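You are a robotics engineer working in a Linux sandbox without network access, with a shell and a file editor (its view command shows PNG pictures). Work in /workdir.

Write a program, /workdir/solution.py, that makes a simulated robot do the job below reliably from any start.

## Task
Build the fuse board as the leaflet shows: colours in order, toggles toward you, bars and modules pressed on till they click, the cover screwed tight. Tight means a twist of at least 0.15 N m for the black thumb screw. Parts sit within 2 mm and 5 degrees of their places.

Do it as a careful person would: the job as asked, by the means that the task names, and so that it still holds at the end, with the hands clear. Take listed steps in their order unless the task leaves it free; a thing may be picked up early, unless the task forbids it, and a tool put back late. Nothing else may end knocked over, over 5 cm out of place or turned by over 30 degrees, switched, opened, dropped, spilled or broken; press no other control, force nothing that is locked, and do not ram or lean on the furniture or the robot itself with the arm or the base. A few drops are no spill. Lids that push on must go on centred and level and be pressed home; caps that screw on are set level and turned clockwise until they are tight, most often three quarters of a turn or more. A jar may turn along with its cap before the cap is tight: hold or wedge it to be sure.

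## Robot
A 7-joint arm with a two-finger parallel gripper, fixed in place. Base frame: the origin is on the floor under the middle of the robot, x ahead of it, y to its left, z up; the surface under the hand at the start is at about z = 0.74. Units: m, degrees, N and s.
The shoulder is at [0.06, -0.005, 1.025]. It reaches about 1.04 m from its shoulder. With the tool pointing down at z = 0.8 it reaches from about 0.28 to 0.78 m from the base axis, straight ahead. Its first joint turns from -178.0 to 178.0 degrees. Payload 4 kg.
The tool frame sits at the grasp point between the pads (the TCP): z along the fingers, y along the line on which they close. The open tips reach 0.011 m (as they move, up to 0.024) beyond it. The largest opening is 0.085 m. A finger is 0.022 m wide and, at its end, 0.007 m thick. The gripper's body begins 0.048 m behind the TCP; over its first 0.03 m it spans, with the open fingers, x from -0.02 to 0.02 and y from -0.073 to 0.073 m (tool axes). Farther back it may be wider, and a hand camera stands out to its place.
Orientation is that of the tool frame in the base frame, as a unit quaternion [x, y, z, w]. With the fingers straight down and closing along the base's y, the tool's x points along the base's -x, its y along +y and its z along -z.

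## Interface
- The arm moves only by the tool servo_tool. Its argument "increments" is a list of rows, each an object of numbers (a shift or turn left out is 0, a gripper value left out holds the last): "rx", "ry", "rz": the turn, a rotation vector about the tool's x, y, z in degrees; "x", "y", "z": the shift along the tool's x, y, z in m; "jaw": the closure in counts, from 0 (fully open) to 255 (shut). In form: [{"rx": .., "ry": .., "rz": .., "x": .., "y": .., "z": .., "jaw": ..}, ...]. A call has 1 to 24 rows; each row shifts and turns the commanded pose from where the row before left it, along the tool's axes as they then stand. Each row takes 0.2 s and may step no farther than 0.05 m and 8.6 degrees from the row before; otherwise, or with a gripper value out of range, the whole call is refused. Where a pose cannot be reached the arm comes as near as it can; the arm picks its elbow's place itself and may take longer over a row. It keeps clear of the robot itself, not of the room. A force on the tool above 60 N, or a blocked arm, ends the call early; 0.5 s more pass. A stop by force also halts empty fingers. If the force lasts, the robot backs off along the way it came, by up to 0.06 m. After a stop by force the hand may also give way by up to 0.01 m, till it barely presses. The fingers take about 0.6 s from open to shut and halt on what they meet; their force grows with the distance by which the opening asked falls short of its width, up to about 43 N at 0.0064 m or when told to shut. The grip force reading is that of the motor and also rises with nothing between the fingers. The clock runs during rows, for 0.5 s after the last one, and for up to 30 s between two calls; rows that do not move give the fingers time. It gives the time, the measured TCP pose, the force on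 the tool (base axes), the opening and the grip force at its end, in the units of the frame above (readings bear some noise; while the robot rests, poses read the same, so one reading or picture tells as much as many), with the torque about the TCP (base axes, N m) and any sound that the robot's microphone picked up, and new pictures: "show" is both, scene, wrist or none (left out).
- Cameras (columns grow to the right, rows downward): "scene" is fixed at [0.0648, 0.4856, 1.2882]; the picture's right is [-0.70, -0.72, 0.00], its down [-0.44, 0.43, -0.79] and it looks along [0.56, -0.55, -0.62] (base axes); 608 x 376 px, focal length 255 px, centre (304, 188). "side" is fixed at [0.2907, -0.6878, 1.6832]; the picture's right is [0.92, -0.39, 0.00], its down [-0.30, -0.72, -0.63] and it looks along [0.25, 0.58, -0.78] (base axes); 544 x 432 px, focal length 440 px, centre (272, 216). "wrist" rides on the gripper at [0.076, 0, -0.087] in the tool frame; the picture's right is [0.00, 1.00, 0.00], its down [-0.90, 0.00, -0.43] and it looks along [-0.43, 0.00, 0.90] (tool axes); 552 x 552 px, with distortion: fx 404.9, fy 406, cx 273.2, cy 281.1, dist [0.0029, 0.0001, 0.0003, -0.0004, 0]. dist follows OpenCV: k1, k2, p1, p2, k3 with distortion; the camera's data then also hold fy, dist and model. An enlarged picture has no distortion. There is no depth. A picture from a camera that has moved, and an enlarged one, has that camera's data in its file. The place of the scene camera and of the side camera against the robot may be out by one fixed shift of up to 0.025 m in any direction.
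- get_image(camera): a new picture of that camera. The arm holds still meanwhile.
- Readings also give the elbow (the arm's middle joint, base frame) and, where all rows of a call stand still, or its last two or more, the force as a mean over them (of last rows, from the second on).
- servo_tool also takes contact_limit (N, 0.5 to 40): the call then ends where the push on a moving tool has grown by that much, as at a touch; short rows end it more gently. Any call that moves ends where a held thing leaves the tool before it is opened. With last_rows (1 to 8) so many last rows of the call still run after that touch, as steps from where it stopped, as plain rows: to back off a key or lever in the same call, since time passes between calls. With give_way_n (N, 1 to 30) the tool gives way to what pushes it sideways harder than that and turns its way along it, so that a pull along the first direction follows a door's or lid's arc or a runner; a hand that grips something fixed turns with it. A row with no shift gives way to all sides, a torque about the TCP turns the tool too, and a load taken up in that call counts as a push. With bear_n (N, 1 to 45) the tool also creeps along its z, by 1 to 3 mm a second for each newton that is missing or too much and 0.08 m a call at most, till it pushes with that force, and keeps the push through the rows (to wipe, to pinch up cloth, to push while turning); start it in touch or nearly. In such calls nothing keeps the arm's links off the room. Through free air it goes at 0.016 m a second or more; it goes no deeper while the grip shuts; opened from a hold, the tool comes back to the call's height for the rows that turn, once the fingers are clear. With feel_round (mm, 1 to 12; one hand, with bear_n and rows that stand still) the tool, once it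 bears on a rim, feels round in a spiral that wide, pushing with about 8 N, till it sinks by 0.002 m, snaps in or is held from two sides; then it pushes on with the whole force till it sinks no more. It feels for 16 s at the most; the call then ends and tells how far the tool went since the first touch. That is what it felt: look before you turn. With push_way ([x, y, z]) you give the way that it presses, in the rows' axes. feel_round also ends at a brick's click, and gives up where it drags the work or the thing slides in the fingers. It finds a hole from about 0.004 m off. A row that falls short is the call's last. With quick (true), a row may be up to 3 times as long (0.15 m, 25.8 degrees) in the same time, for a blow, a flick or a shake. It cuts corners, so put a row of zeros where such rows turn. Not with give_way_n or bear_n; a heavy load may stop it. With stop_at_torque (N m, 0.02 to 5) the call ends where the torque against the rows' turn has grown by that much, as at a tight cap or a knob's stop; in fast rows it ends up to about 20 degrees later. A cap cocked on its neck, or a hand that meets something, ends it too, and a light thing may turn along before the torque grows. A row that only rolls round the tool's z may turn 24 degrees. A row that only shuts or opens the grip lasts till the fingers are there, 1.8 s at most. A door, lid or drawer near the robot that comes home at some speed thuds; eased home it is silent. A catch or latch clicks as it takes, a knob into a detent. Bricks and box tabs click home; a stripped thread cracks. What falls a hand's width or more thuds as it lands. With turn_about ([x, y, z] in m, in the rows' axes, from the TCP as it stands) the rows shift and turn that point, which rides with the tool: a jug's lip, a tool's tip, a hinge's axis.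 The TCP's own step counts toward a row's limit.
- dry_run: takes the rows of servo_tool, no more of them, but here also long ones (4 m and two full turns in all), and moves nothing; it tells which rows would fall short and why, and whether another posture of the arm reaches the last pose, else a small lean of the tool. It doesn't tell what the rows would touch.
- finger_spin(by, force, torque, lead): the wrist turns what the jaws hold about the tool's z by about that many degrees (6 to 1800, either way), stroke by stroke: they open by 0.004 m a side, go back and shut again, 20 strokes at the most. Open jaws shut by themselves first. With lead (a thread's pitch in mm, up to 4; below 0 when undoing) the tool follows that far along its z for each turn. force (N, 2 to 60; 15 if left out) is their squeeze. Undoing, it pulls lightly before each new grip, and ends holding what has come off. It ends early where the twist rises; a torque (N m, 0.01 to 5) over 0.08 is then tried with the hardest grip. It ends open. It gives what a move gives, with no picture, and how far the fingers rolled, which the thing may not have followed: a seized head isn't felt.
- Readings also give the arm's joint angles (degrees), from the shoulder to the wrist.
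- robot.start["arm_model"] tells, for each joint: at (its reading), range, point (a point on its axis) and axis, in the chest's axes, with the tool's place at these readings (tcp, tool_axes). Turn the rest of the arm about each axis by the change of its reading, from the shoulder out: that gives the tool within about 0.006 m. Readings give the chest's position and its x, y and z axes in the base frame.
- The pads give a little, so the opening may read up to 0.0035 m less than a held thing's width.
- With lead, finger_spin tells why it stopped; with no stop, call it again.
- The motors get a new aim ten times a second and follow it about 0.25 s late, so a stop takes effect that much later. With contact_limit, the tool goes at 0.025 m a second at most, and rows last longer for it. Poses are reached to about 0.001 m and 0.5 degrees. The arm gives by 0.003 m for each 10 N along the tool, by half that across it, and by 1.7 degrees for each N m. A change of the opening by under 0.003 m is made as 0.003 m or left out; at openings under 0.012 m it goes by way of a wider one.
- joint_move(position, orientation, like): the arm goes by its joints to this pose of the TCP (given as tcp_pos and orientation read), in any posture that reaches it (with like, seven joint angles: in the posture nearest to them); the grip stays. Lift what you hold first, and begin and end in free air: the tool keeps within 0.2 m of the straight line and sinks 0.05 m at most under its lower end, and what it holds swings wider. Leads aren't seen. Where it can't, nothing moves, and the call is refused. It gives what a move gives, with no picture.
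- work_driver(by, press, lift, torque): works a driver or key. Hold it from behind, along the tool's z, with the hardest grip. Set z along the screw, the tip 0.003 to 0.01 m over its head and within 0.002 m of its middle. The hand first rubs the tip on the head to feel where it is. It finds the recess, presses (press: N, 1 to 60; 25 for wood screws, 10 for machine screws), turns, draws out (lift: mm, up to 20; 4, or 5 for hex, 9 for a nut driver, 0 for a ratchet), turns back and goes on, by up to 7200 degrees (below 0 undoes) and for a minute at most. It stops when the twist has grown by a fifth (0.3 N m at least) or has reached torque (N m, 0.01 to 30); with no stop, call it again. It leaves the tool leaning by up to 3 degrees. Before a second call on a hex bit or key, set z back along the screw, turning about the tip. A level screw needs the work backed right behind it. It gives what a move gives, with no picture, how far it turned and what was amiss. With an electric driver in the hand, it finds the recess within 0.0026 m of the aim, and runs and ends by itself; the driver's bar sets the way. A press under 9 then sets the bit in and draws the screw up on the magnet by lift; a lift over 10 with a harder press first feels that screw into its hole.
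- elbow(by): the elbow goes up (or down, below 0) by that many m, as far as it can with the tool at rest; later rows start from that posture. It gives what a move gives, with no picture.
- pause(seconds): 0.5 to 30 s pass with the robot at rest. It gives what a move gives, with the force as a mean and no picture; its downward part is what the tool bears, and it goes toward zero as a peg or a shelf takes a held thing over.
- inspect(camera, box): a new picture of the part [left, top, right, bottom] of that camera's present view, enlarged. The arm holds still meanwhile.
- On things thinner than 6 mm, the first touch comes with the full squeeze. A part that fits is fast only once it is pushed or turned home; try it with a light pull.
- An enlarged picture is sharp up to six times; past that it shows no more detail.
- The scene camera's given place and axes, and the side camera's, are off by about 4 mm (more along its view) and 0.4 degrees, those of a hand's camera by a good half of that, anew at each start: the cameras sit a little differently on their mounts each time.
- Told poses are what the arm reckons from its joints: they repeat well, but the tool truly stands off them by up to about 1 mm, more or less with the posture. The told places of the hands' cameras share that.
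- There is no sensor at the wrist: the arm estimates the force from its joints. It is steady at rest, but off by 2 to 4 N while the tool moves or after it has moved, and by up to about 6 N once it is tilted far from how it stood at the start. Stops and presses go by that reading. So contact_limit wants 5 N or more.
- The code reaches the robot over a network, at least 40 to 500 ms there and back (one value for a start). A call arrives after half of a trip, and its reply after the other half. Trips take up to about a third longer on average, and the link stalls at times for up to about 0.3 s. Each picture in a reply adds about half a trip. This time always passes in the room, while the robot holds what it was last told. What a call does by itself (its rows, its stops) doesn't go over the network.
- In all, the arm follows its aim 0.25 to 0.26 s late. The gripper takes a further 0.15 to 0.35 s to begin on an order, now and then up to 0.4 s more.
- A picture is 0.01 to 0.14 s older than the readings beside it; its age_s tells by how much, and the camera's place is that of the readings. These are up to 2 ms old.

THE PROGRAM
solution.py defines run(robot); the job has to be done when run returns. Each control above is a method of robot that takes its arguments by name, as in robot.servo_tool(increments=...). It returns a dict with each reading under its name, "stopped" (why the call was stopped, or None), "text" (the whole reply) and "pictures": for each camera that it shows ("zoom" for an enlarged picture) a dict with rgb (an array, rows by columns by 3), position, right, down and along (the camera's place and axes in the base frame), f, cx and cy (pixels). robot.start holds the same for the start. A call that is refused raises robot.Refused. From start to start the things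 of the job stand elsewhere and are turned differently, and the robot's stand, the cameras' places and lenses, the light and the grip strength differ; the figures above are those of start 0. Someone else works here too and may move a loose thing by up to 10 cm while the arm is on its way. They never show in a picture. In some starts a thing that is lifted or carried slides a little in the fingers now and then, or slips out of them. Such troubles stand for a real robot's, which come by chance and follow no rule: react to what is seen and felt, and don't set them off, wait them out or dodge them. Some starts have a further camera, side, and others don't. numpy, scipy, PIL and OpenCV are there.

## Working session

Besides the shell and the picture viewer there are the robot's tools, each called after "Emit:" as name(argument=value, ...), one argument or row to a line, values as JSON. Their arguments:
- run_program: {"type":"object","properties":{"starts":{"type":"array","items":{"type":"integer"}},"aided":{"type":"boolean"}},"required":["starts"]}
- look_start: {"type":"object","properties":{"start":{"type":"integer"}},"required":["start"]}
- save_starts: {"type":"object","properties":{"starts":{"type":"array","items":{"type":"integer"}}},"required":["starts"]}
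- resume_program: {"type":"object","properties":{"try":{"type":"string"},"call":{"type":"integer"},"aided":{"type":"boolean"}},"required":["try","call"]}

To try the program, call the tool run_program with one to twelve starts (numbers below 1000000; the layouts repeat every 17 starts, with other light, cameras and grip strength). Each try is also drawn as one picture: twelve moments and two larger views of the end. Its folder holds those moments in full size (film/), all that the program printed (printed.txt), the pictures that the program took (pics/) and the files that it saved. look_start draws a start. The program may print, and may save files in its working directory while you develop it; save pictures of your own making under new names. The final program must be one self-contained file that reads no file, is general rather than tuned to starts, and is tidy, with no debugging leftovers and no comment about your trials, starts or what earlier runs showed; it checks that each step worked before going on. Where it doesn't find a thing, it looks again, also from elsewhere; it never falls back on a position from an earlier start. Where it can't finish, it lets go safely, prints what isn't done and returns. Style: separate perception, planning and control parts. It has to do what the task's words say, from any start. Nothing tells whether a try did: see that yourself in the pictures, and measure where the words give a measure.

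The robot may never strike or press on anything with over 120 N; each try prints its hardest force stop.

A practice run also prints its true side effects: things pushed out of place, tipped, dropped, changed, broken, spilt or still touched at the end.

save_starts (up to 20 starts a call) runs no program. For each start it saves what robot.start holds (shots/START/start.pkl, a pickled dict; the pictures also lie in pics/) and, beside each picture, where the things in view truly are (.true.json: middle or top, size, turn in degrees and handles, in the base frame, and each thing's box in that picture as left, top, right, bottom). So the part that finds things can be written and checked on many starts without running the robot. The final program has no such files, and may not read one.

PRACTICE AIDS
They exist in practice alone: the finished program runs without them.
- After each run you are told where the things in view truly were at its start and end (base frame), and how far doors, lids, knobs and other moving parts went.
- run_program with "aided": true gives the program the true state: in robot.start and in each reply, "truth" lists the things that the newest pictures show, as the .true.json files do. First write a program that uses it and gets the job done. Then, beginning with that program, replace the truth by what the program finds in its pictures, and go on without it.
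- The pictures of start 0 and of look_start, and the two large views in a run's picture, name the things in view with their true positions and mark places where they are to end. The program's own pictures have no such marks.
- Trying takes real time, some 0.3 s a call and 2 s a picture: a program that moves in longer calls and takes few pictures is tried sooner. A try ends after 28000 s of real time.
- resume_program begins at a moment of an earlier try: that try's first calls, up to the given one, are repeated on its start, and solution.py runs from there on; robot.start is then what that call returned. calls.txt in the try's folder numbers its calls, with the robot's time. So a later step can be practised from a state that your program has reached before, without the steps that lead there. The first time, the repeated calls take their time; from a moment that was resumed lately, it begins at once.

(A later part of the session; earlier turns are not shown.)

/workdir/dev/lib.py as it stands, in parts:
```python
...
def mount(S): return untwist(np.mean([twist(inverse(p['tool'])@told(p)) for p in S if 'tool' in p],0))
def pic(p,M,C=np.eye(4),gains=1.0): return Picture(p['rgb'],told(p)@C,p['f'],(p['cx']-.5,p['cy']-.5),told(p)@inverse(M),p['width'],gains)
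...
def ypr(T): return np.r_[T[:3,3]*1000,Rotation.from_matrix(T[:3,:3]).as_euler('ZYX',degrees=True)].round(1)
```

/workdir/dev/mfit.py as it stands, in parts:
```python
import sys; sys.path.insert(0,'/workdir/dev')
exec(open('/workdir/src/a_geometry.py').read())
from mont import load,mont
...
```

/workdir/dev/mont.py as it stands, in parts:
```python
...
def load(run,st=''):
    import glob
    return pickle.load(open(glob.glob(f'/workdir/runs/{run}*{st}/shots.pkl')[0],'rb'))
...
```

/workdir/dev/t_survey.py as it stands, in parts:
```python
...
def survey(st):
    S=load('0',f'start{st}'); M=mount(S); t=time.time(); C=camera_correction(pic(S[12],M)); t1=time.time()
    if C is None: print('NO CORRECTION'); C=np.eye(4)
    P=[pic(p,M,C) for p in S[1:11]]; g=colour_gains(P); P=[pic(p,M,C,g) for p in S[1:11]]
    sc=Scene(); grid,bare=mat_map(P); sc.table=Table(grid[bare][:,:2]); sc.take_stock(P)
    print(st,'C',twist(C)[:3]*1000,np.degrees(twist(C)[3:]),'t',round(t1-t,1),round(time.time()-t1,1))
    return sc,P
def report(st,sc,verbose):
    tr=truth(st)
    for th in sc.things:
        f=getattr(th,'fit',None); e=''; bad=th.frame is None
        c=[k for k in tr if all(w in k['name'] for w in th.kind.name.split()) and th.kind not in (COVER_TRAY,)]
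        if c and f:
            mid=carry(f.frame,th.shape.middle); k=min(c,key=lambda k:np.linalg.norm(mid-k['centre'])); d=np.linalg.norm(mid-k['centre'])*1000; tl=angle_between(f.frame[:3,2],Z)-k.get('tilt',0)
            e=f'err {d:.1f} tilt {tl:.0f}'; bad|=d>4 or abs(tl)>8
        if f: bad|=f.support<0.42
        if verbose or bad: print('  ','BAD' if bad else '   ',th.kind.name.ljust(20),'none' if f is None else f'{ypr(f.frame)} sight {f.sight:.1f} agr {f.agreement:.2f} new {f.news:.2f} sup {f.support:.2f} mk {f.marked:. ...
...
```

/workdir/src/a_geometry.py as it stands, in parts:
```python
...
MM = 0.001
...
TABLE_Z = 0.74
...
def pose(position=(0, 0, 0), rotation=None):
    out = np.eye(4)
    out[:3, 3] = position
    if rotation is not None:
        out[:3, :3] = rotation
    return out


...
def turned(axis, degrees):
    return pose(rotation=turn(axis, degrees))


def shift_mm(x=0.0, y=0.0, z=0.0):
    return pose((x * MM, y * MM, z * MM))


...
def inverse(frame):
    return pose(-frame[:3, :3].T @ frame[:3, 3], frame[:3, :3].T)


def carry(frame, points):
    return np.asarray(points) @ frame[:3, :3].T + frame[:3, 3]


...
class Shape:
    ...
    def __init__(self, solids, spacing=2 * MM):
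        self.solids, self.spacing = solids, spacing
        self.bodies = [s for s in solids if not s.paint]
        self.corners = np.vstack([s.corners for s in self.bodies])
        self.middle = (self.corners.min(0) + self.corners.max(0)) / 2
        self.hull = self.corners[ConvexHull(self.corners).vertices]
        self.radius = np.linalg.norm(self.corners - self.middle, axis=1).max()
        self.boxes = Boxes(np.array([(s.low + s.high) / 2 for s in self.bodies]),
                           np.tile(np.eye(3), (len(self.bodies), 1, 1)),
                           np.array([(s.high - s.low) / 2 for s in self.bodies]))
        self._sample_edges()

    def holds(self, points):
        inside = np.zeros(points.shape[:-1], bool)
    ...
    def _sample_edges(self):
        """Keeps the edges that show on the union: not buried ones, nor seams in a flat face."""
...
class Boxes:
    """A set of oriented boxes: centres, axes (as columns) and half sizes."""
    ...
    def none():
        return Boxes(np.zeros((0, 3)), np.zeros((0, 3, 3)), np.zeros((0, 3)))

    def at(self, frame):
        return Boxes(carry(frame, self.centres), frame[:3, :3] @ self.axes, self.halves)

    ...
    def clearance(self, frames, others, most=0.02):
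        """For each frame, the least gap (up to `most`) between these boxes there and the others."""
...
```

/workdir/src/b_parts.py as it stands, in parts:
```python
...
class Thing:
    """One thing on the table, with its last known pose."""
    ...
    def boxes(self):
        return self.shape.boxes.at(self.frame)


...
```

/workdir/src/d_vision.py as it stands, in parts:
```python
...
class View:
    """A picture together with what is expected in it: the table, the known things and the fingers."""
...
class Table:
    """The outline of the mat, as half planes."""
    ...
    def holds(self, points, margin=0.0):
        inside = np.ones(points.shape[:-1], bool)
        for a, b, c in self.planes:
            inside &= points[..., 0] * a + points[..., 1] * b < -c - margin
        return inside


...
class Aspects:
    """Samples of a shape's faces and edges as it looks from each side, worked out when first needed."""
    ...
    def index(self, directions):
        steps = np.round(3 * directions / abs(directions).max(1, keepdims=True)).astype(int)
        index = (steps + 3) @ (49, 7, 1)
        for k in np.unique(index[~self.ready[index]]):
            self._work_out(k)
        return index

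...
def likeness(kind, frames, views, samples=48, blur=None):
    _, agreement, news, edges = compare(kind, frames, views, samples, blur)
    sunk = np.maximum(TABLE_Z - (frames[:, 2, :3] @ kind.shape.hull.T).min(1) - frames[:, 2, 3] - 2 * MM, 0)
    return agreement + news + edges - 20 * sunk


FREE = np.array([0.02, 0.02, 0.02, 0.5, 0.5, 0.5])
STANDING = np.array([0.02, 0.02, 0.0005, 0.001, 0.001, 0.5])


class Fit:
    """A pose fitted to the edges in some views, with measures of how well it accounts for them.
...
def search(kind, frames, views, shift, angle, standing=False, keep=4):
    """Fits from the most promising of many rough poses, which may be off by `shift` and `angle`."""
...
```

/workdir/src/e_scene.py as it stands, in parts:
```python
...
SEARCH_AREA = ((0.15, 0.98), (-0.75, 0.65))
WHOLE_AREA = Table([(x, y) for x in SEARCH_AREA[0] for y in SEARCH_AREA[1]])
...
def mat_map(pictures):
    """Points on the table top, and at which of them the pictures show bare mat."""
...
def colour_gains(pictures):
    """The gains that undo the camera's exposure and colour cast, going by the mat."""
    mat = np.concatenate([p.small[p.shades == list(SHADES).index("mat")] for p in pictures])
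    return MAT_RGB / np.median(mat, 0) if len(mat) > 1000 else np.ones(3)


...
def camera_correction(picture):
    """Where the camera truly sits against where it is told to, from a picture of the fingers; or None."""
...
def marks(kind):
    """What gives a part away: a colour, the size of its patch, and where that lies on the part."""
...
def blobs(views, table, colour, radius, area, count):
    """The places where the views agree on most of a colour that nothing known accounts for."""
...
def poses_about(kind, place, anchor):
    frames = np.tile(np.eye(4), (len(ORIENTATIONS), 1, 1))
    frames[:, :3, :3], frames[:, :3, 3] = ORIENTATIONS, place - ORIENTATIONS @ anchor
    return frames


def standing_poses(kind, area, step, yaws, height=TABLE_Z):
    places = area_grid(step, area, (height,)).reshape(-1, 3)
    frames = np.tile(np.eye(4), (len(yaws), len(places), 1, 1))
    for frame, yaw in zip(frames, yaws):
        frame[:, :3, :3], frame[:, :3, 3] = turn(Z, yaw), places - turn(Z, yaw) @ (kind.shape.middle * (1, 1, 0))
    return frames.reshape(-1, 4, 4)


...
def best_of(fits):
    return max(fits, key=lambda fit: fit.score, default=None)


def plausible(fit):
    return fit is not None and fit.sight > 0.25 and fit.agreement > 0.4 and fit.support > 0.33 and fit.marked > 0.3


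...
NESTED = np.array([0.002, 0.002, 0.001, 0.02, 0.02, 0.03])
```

View /workdir/v/a.png

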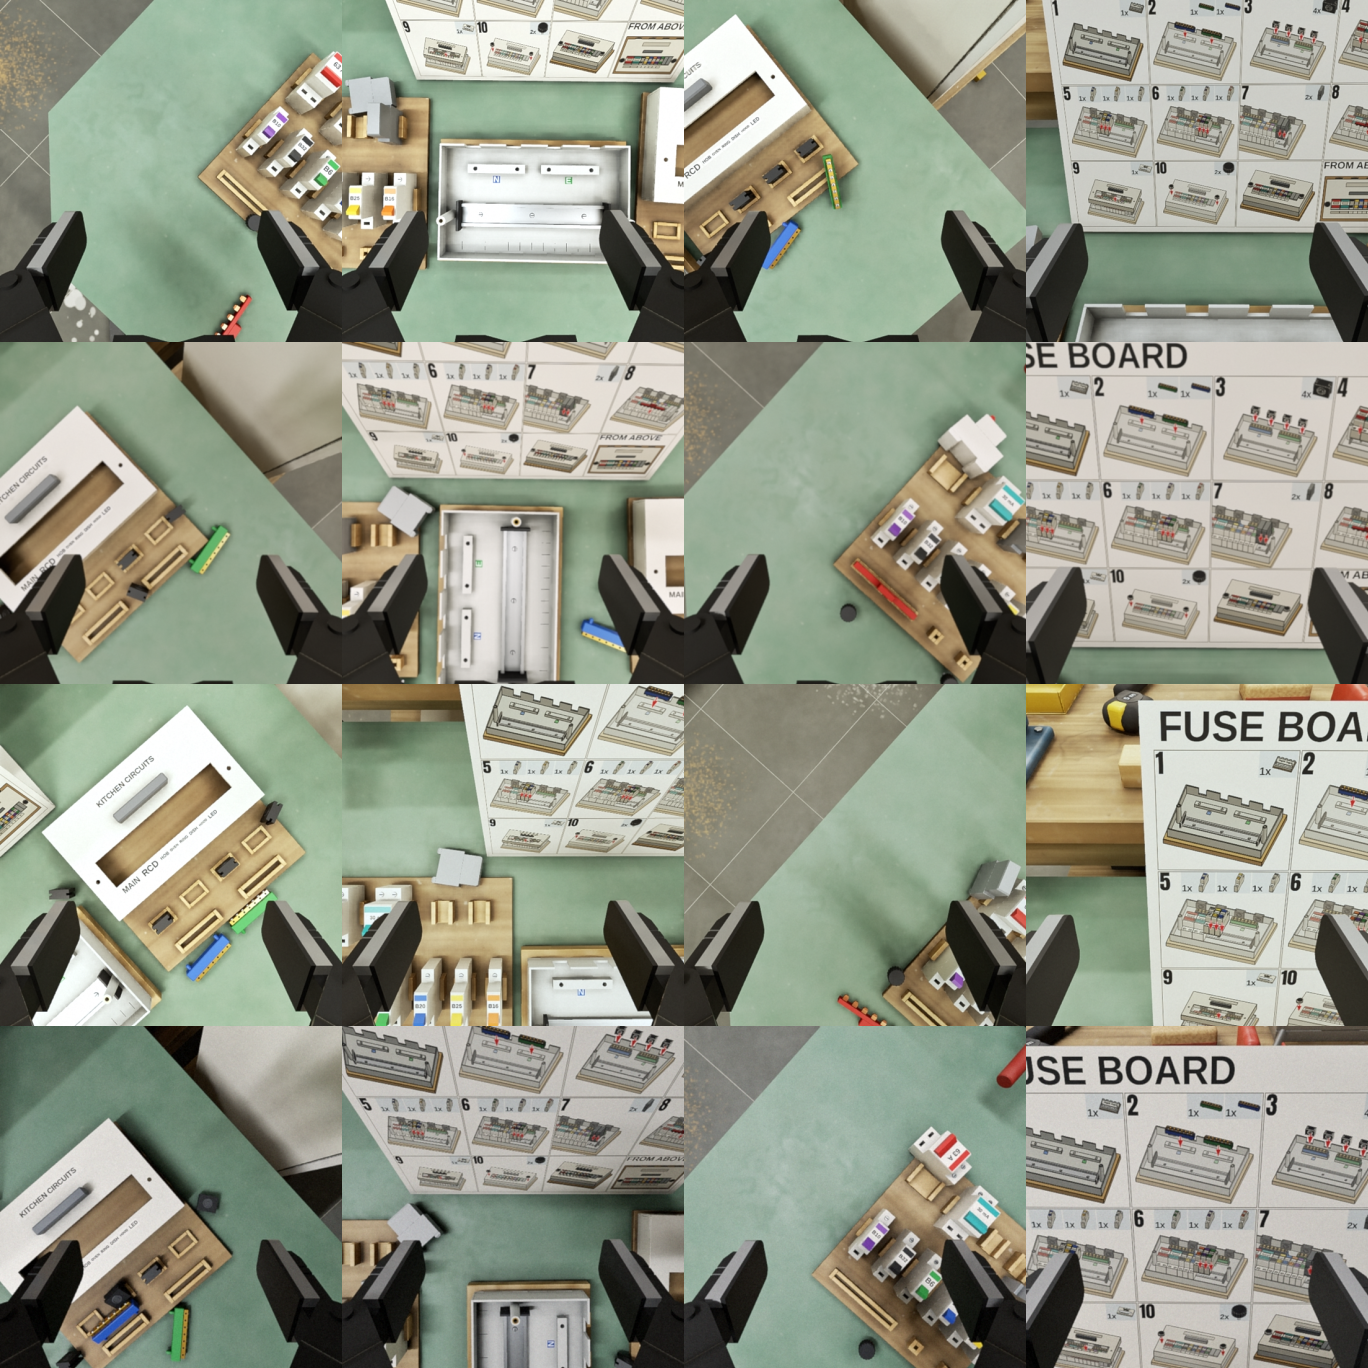

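```bash
cd /workdir && python - <<'EOF'
p='src/e_scene.py'; s=open(p).read()
i=s.index('def plausible(fit):')
s=s[:i]+'''def plausible(fit, support=0.33):
    return fit is not None and fit.sight > 0.25 and fit.agreement > 0.4 and fit.support > support and fit.marked > 0.3


class Scene:
    """The table and the things on it, as far as they are known."""

    def __init__(self):
        self.table = WHOLE_AREA
        self.case, self.cover, self.comb = Thing(CASE), Thing(COVER), Thing(COMB)
        self.module_tray, self.cover_tray, self.leaflet = Thing(MODULE_TRAY), Thing(COVER_TRAY), Thing(LEAFLET)
        self.large = [self.case, self.module_tray, self.cover_tray, self.cover, self.leaflet]
        self.parts = [self.comb] + [Thing(kind) for kind in MODULES + BARS + [BLANK] * 2 + [ENTRY] * 4 + [SCREW] * 2]
        self.things = self.large + self.parts

    def others(self, *left_out):
        return [t for t in self.things if t.frame is not None and t not in left_out]

    def obstacles(self, *left_out):
        return sum((thing.boxes for thing in self.others(*left_out)), Boxes.none())

    def views(self, pictures, *left_out):
        return [View(picture, self.others(*left_out), self.table) for picture in pictures]

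    def take_stock(self, pictures, area=SEARCH_AREA):
        """Looks for every thing that has no known place: the large ones, those in nests, then the rest."""
        for thing in self.large:
            if thing.frame is None:
                self._accept(thing, self._find_in_nest(thing, pictures) or self._find_large(thing, pictures, area), 0.25)
        for thing in self.parts:
            if thing.frame is None:
                self._accept(thing, self._find_in_nest(thing, pictures))
        for support, count in ((0.42, 2), (0.33, 4)):
            for thing in self.parts:
                if thing.frame is None and thing.kind not in (SCREW, ENTRY):
                    self._accept(thing, self._find_part(thing, pictures, area, count), support)
            self._find_black_parts(pictures, area, support)

    @staticmethod
    def _accept(thing, fit, support=0.33):
        if plausible(fit, support):
            thing.frame, thing.fit = fit.frame, fit

    def can_rest(self, thing, frame):
        """Whether a thing could lie there: not in the air, in the table or within something else."""
        corners = carry(frame, thing.shape.hull)
        lowest, middle = corners[:, 2].min() - TABLE_Z, carry(frame, thing.shape.middle)
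        inner = carry(frame, thing.shape.filling)
        buried = sum(other.shape.holds(carry(inverse(other.frame), inner)).mean() for other in self.others(thing)
                     if np.linalg.norm(other.middle - middle) < other.shape.radius + thing.shape.radius)
        touching = thing.shape.boxes.clearance(frame, self.obstacles(thing))[0] < 6 * MM
        return lowest > -6 * MM and buried < 0.15 and (lowest < 0.03 or touching) and self.table.holds(middle[:2])

    def likeliest(self, thing, fits):
        return next((fit for fit in sorted(fits, key=lambda fit: -fit.score) if self.can_rest(thing, fit.frame)), None)

    def nests(self, kind):
        """The poses in which the trays hold things of a kind."""
        if kind in MODULES or kind is BLANK:
            tray, spots = self.module_tray, [shift_mm(x, y, 9) @ turned(Z, yaw) for x, y, _ in MODULE_NESTS for yaw in (0, 180)]
        else:
            tray, spots = self.cover_tray, {ENTRY: [shift_mm(x, 0, 9) for x in ENTRY_NESTS],
                                            COVER: [shift_mm(0, 133, 9)]}.get(kind, [])
        return [] if tray.frame is None else [tray.frame @ spot for spot in spots]

    def _find_in_nest(self, thing, pictures):
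        kind, frames = thing.kind, np.array(self.nests(thing.kind))
        if not len(frames):
            return None
        views = self.views(pictures, thing)
        best = np.argsort(-likeness(kind, frames, views, Aspects.COUNT, 2 * MM))[:2]
        fit = self.likeliest(thing, [Fit(kind, frame, views, NESTED) for frame in frames[best]])
        return fit if plausible(fit, 0.42) and fit.marked > 0.45 and fit.news > 0.15 else None

    def _find_large(self, thing, pictures, area):
        kind, views = thing.kind, self.views(pictures, thing)
        yaws = range(-120, -59, 10) if kind is LEAFLET else range(0, 360, 15)
        frames = standing_poses(kind, area, 0.04, yaws)
        if kind is not LEAFLET:
            frames = frames[self.table.holds(frames[:, :2, 3], 0.05)]
        frames = frames[kind.shape.outline.clearance(frames, sum(
            (other.shape.outline.at(other.frame) for other in self.large if other.frame is not None and other is not thing
             and kind is LEAFLET), Boxes.none())) > -0.03]
        fits = search(kind, frames, views, 0.02, 8, standing=True, keep=3)
        half_turn = pose(kind.shape.middle) @ turned(Z, 180) @ pose(-kind.shape.middle)
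        if kind is not LEAFLET:
            fits.append(Fit(kind, best_of(fits).frame @ half_turn, views, STANDING))
        return Fit(kind, best_of(fits).frame, views, FREE if kind is COVER else STANDING)

    def _find_part(self, thing, pictures, area, count):
        kind, views = thing.kind, self.views(pictures, thing)
        fits = []
        for colour, radius, anchor in marks(kind):
            for place in blobs(views, self.table, colour, radius, area, count):
                fits += search(kind, poses_about(kind, place, anchor), views, radius * 0.6, 14, keep=3)
        return self.likeliest(thing, [fit for fit in fits if plausible(fit)])

    def _find_black_parts(self, pictures, area, support):
        """Screws and entries look much alike: each dark spot goes to the kind that fits it better."""
        missing = [t for t in self.parts if t.frame is None and t.kind in (SCREW, ENTRY)]
        if not missing:
            return
        views, fits = self.views(pictures), []
        for place in blobs(views, self.table, "black", 0.008, area, len(missing) + 2):
            for kind in (SCREW, ENTRY):
                fits += search(kind, poses_about(kind, place, marks(kind)[0][2]), views, 0.005, 14, keep=2)
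        for fit in sorted(fits, key=lambda fit: -fit.score):
            thing = next((t for t in missing if t.kind is fit.kind and t.frame is None), None)
            middle = carry(fit.frame, fit.kind.shape.middle)
            if thing is not None and self.can_rest(thing, fit.frame) and all(
                    np.linalg.norm(t.middle - middle) > 0.016 for t in missing if t.frame is not None):
                self._accept(thing, fit, support)
'''
open(p,'w').write(s)
p='src/d_vision.py'; s=open(p).read()
s=s.replace("STANDING = np.array([0.02, 0.02, 0.0005, 0.001, 0.001, 0.5])","STANDING = np.array([0.02, 0.02, 0.0005, 0.001, 0.001, 0.5])\nNESTED = np.array([0.002, 0.002, 0.001, 0.02, 0.02, 0.03])")
open(p,'w').write(s)
p='src/a_geometry.py'; s=open(p).read()
s=s.replace('''        self._sample_edges()

''','''        low, high = self.corners.min(0), self.corners.max(0)
        self.outline = Boxes(self.middle[None], np.eye(3)[None], (high - low)[None] / 2)
        filling = np.random.default_rng(0).uniform(low, high, (1000, 3))
        self.filling = filling[self.holds(filling)]
        self._sample_edges()

''')
open(p,'w').write(s)
p='dev/t_survey.py'; s=open(p).read()
s=s.replace("P=[pic(p,M,C,g) for p in S[1:11]]","P=[pic(p,M,C,g) for p in S[1:12]]").replace("mat_map(P)","mat_map(P[:10])")
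s=s.replace("(th,'fit',None); e=''","(th,'fit',None) if th.frame is not None else None; e=''")
open(p,'w').write(s)
EOF
(python dev/t_survey.py "range(17,26)" > /tmp/a.txt 2>&1 &) ; python dev/t_survey.py "range(26,34)" > /tmp/b.txt 2>&1; sleep 25; cat /tmp/a.txt /tmp/b.txt
```

```text
17 C [-1.67  1.58 -2.23] [ 0.17 -0.13  0.19] t 0.2 15.6
18 C [ 2.56  0.84 -2.45] [0.2  0.09 0.07] t 0.2 14.6
19 C [ 0.1   0.05 -0.66] [ 0.04 -0.12  0.24] t 0.2 13.6
20 C [-3.52  1.66 -1.48] [0.09 0.06 0.03] t 0.2 14.1
21 C [-2.97 -1.09 -1.59] [ 0.14 -0.16  0.01] t 0.2 15.8
22 C [-0.91  1.87  0.76] [0.17 0.03 0.18] t 0.2 14.8
23 C [0.25 2.47 1.86] [ 0.16 -0.17 -0.05] t 0.2 13.5
24 C [ 1.28  0.34 -5.75] [ 0.21 -0.05 -0.04] t 0.2 14.8
25 C [0.46 0.16 1.32] [ 0.21 -0.11 -0.05] t 0.2 12.6
26 C [-0.16  0.29 -2.04] [ 0.16  0.01 -0.14] t 0.2 19.3
27 C [ 1.7  -0.3  -1.18] [ 0.16  0.26 -0.09] t 0.2 13.5
   BAD cable entry          [ 482.4 -601.   741.   -37.1   -4.3  -22.2] sight 2.0 agr 0.80 new 0.45 sup 0.65 mk 1.00 err 4.3 tilt 23
28 C [ 1.84  0.67 -2.94] [ 0.07  0.05 -0.17] t 0.2 14.0
29 C [ 0.41 -1.05 -0.36] [ 0.12 -0.07 -0.15] t 0.2 12.5
30 C [ 0.5   0.   -5.87] [-0.06 -0.    0.08] t 0.2 15.0
31 C [-0.11 -0.76  6.06] [0.1  0.01 0.03] t 0.2 17.5
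   BAD module tray          [556.  143.4 740.4 -89.3  -0.    0. ] sight 4.6 agr 0.66 new 0.64 sup 0.37 mk 1.00 
   BAD leaflet              none
   BAD blank                [ 840.6  -41.7  801.2  -12.9   50.6 -170. ] sight 3.4 agr 0.82 new 0.81 sup 0.36 mk 1.00 err 141.6 tilt 41
   BAD blank                [ 769.  -153.1  769.9  169.8   15.4   84. ] sight 4.5 agr 0.85 new 0.82 sup 0.43 mk 1.00 err 206.4 tilt -4
   BAD cable entry          [768.3 -26.5 771.5  94.8 -37.3 147. ] sight 4.9 agr 0.41 new 0.42 sup 0.51 mk 1.00 err 310.1 tilt 132
32 C [ 0.51 -0.05 -0.14] [ 0.25 -0.12  0.15] t 0.2 18.0
   BAD cable entry          [ 530.7 -301.3  766.9  -89.1   -3.7  111. ] sight 4.0 agr 0.88 new 0.49 sup 0.58 mk 1.00 err 1.1 tilt 50
33 C [ 2.15  1.75 -0.32] [ 0.06 -0.05 -0.07] t 0.2 13.5
```

```bash
cd /workdir && cat > /tmp/t.py <<'EOF'
import sys; sys.argv=['x','[]']
exec(open('/workdir/dev/t_survey.py').read())
for st in range(17,34):
    F=pickle.load(open(f'/tmp/frames{st}.pkl','rb')); print(st,[None if f is None else ypr(f)[[0,1,3]].round().tolist() for f in F[:5]])
st=31
S=load('0',f'start{st}'); M=mount(S); C=camera_correction(pic(S[12],M)); P=[pic(p,M,C) for p in S[1:12]]; g=colour_gains(P); P=[pic(p,M,C,g) for p in S[1:12]]
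sc=Scene(); grid,bare=mat_map(P[:10]); sc.table=Table(grid[bare][:,:2]); F=pickle.load(open(f'/tmp/frames{st}.pkl','rb'))
for t,f in zip(sc.things[:4],F): t.frame=f
f=sc._find_large(sc.leaflet,P,SEARCH_AREA); print(ypr(f.frame),f.support,f.agreement,f.news)
V=sc.views(P)
for x in (770,790):
  for y in (-150,-170,-190,-210):
    f=Fit(LEAFLET,shift_mm(x,y,740)@turned(Z,-90),V,STANDING,reaches=(12,8,4,2.5,1.5,.8)); print(ypr(f.frame),f.support,f.agreement,f.news,f.score)
EOF
python /tmp/t.py
```

```text
17 [[655.0, -71.0, -90.0], [654.0, 241.0, -90.0], [606.0, -380.0, -93.0], [736.0, -386.0, -93.0], [852.0, -86.0, -90.0]]
18 [[674.0, -137.0, -8.0], [642.0, 184.0, -95.0], [604.0, -432.0, -90.0], [734.0, -433.0, -90.0], [857.0, -269.0, -90.0]]
19 [[561.0, -17.0, -4.0], [603.0, 291.0, -90.0], [554.0, -334.0, -90.0], [684.0, -334.0, -90.0], [803.0, -23.0, -90.0]]
20 [[594.0, -133.0, -10.0], [604.0, 193.0, -90.0], [555.0, -436.0, -90.0], [685.0, -437.0, -90.0], [806.0, -122.0, -90.0]]
21 [[521.0, -40.0, -3.0], [604.0, 242.0, -90.0], [560.0, -388.0, -90.0], [690.0, -388.0, -90.0], [805.0, -68.0, -90.0]]
22 [[556.0, 30.0, -90.0], [554.0, 343.0, -90.0], [505.0, -284.0, -90.0], [635.0, -284.0, -90.0], [751.0, 40.0, -89.0]]
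23 [[586.0, -113.0, 6.0], [655.0, 242.0, -90.0], [604.0, -383.0, -90.0], [734.0, -383.0, -90.0], [856.0, -92.0, -90.0]]
24 [[566.0, -25.0, 13.0], [647.0, 269.0, -91.0], [604.0, -333.0, -90.0], [734.0, -334.0, -90.0], [855.0, -19.0, -90.0]]
25 [[605.0, -20.0, -90.0], [605.0, 292.0, -90.0], [554.0, -333.0, -90.0], [684.0, -333.0, -90.0], [804.0, -19.0, -90.0]]
26 [[620.0, 19.0, -1.0], [604.0, 292.0, -90.0], [565.0, -336.0, -88.0], [696.0, -333.0, -88.0], [811.0, -9.0, -90.0]]
27 [[497.0, -123.0, 167.0], [554.0, 194.0, -90.0], [504.0, -432.0, -90.0], [634.0, -432.0, -90.0], [754.0, -121.0, -90.0]]
28 [[634.0, -71.0, -158.0], [655.0, 243.0, -90.0], [604.0, -383.0, -90.0], [734.0, -383.0, -90.0], [861.0, -102.0, -90.0]]
29 [[610.0, -144.0, -5.0], [604.0, 192.0, -90.0], [554.0, -433.0, -90.0], [684.0, -433.0, -90.0], [806.0, -112.0, -90.0]]
30 [[524.0, -11.0, -180.0], [604.0, 292.0, -90.0], [554.0, -333.0, -90.0], [684.0, -333.0, -90.0], [792.0, -22.0, -91.0]]
31 [[515.0, -161.0, -90.0], [556.0, 143.0, -89.0], [505.0, -484.0, -91.0], [635.0, -486.0, -91.0], None]
32 [[473.0, -27.0, -180.0], [555.0, 293.0, -90.0], [510.0, -335.0, -92.0], [640.0, -337.0, -92.0], [760.0, -51.0, -90.0]]
33 [[586.0, -28.0, 179.0], [658.0, 243.0, -92.0], [604.0, -382.0, -90.0], [734.0, -383.0, -90.0], [845.0, -103.0, -90.0]]
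[ 875.  -307.5  740.1  -48.2    0.     0. ] 0.23377188303956623 0.8099026145873132 0.6519825452460993
[ 767.9 -149.9  740.3  -89.9    0.    -0. ] 0.37143250330880234 0.7000000176153014 0.40867869574776783 2.351543719980674
[ 767.  -172.7  741.5  -89.9   -0.    -0. ] 0.5366733617133402 0.772255170946659 0.5323509396023267 2.877952833975666
[ 767.7 -187.   740.5  -89.9   -0.    -0. ] 0.4233360845670065 0.7719047466913859 0.5398242788801715 2.6584011947055703
[ 768.1 -209.   740.2  -89.8    0.    -0. ] 0.39250127197136747 0.7475728368006864 0.49750775581968243 2.530083136563104
[ 789.  -147.2  740.1  -90.1    0.    -0. ] 0.2553875400725909 0.672801307824225 0.32250609952218967 2.0060824874915966
[ 789.1 -168.6  740.5  -90.3    0.    -0. ] 0.34545461721450826 0.7665493095319875 0.4894542386451957 2.4469127826061996
[ 790.3 -190.6  740.2  -89.5    0.    -0. ] 0.2805732190187003 0.7672413916423403 0.4584686168757962 2.286856446555537
[ 789.1 -208.8  740.3  -90.4    0.    -0. ] 0.2704910909977289 0.7377697924058214 0.4228189620009012 2.2015709364021805
```

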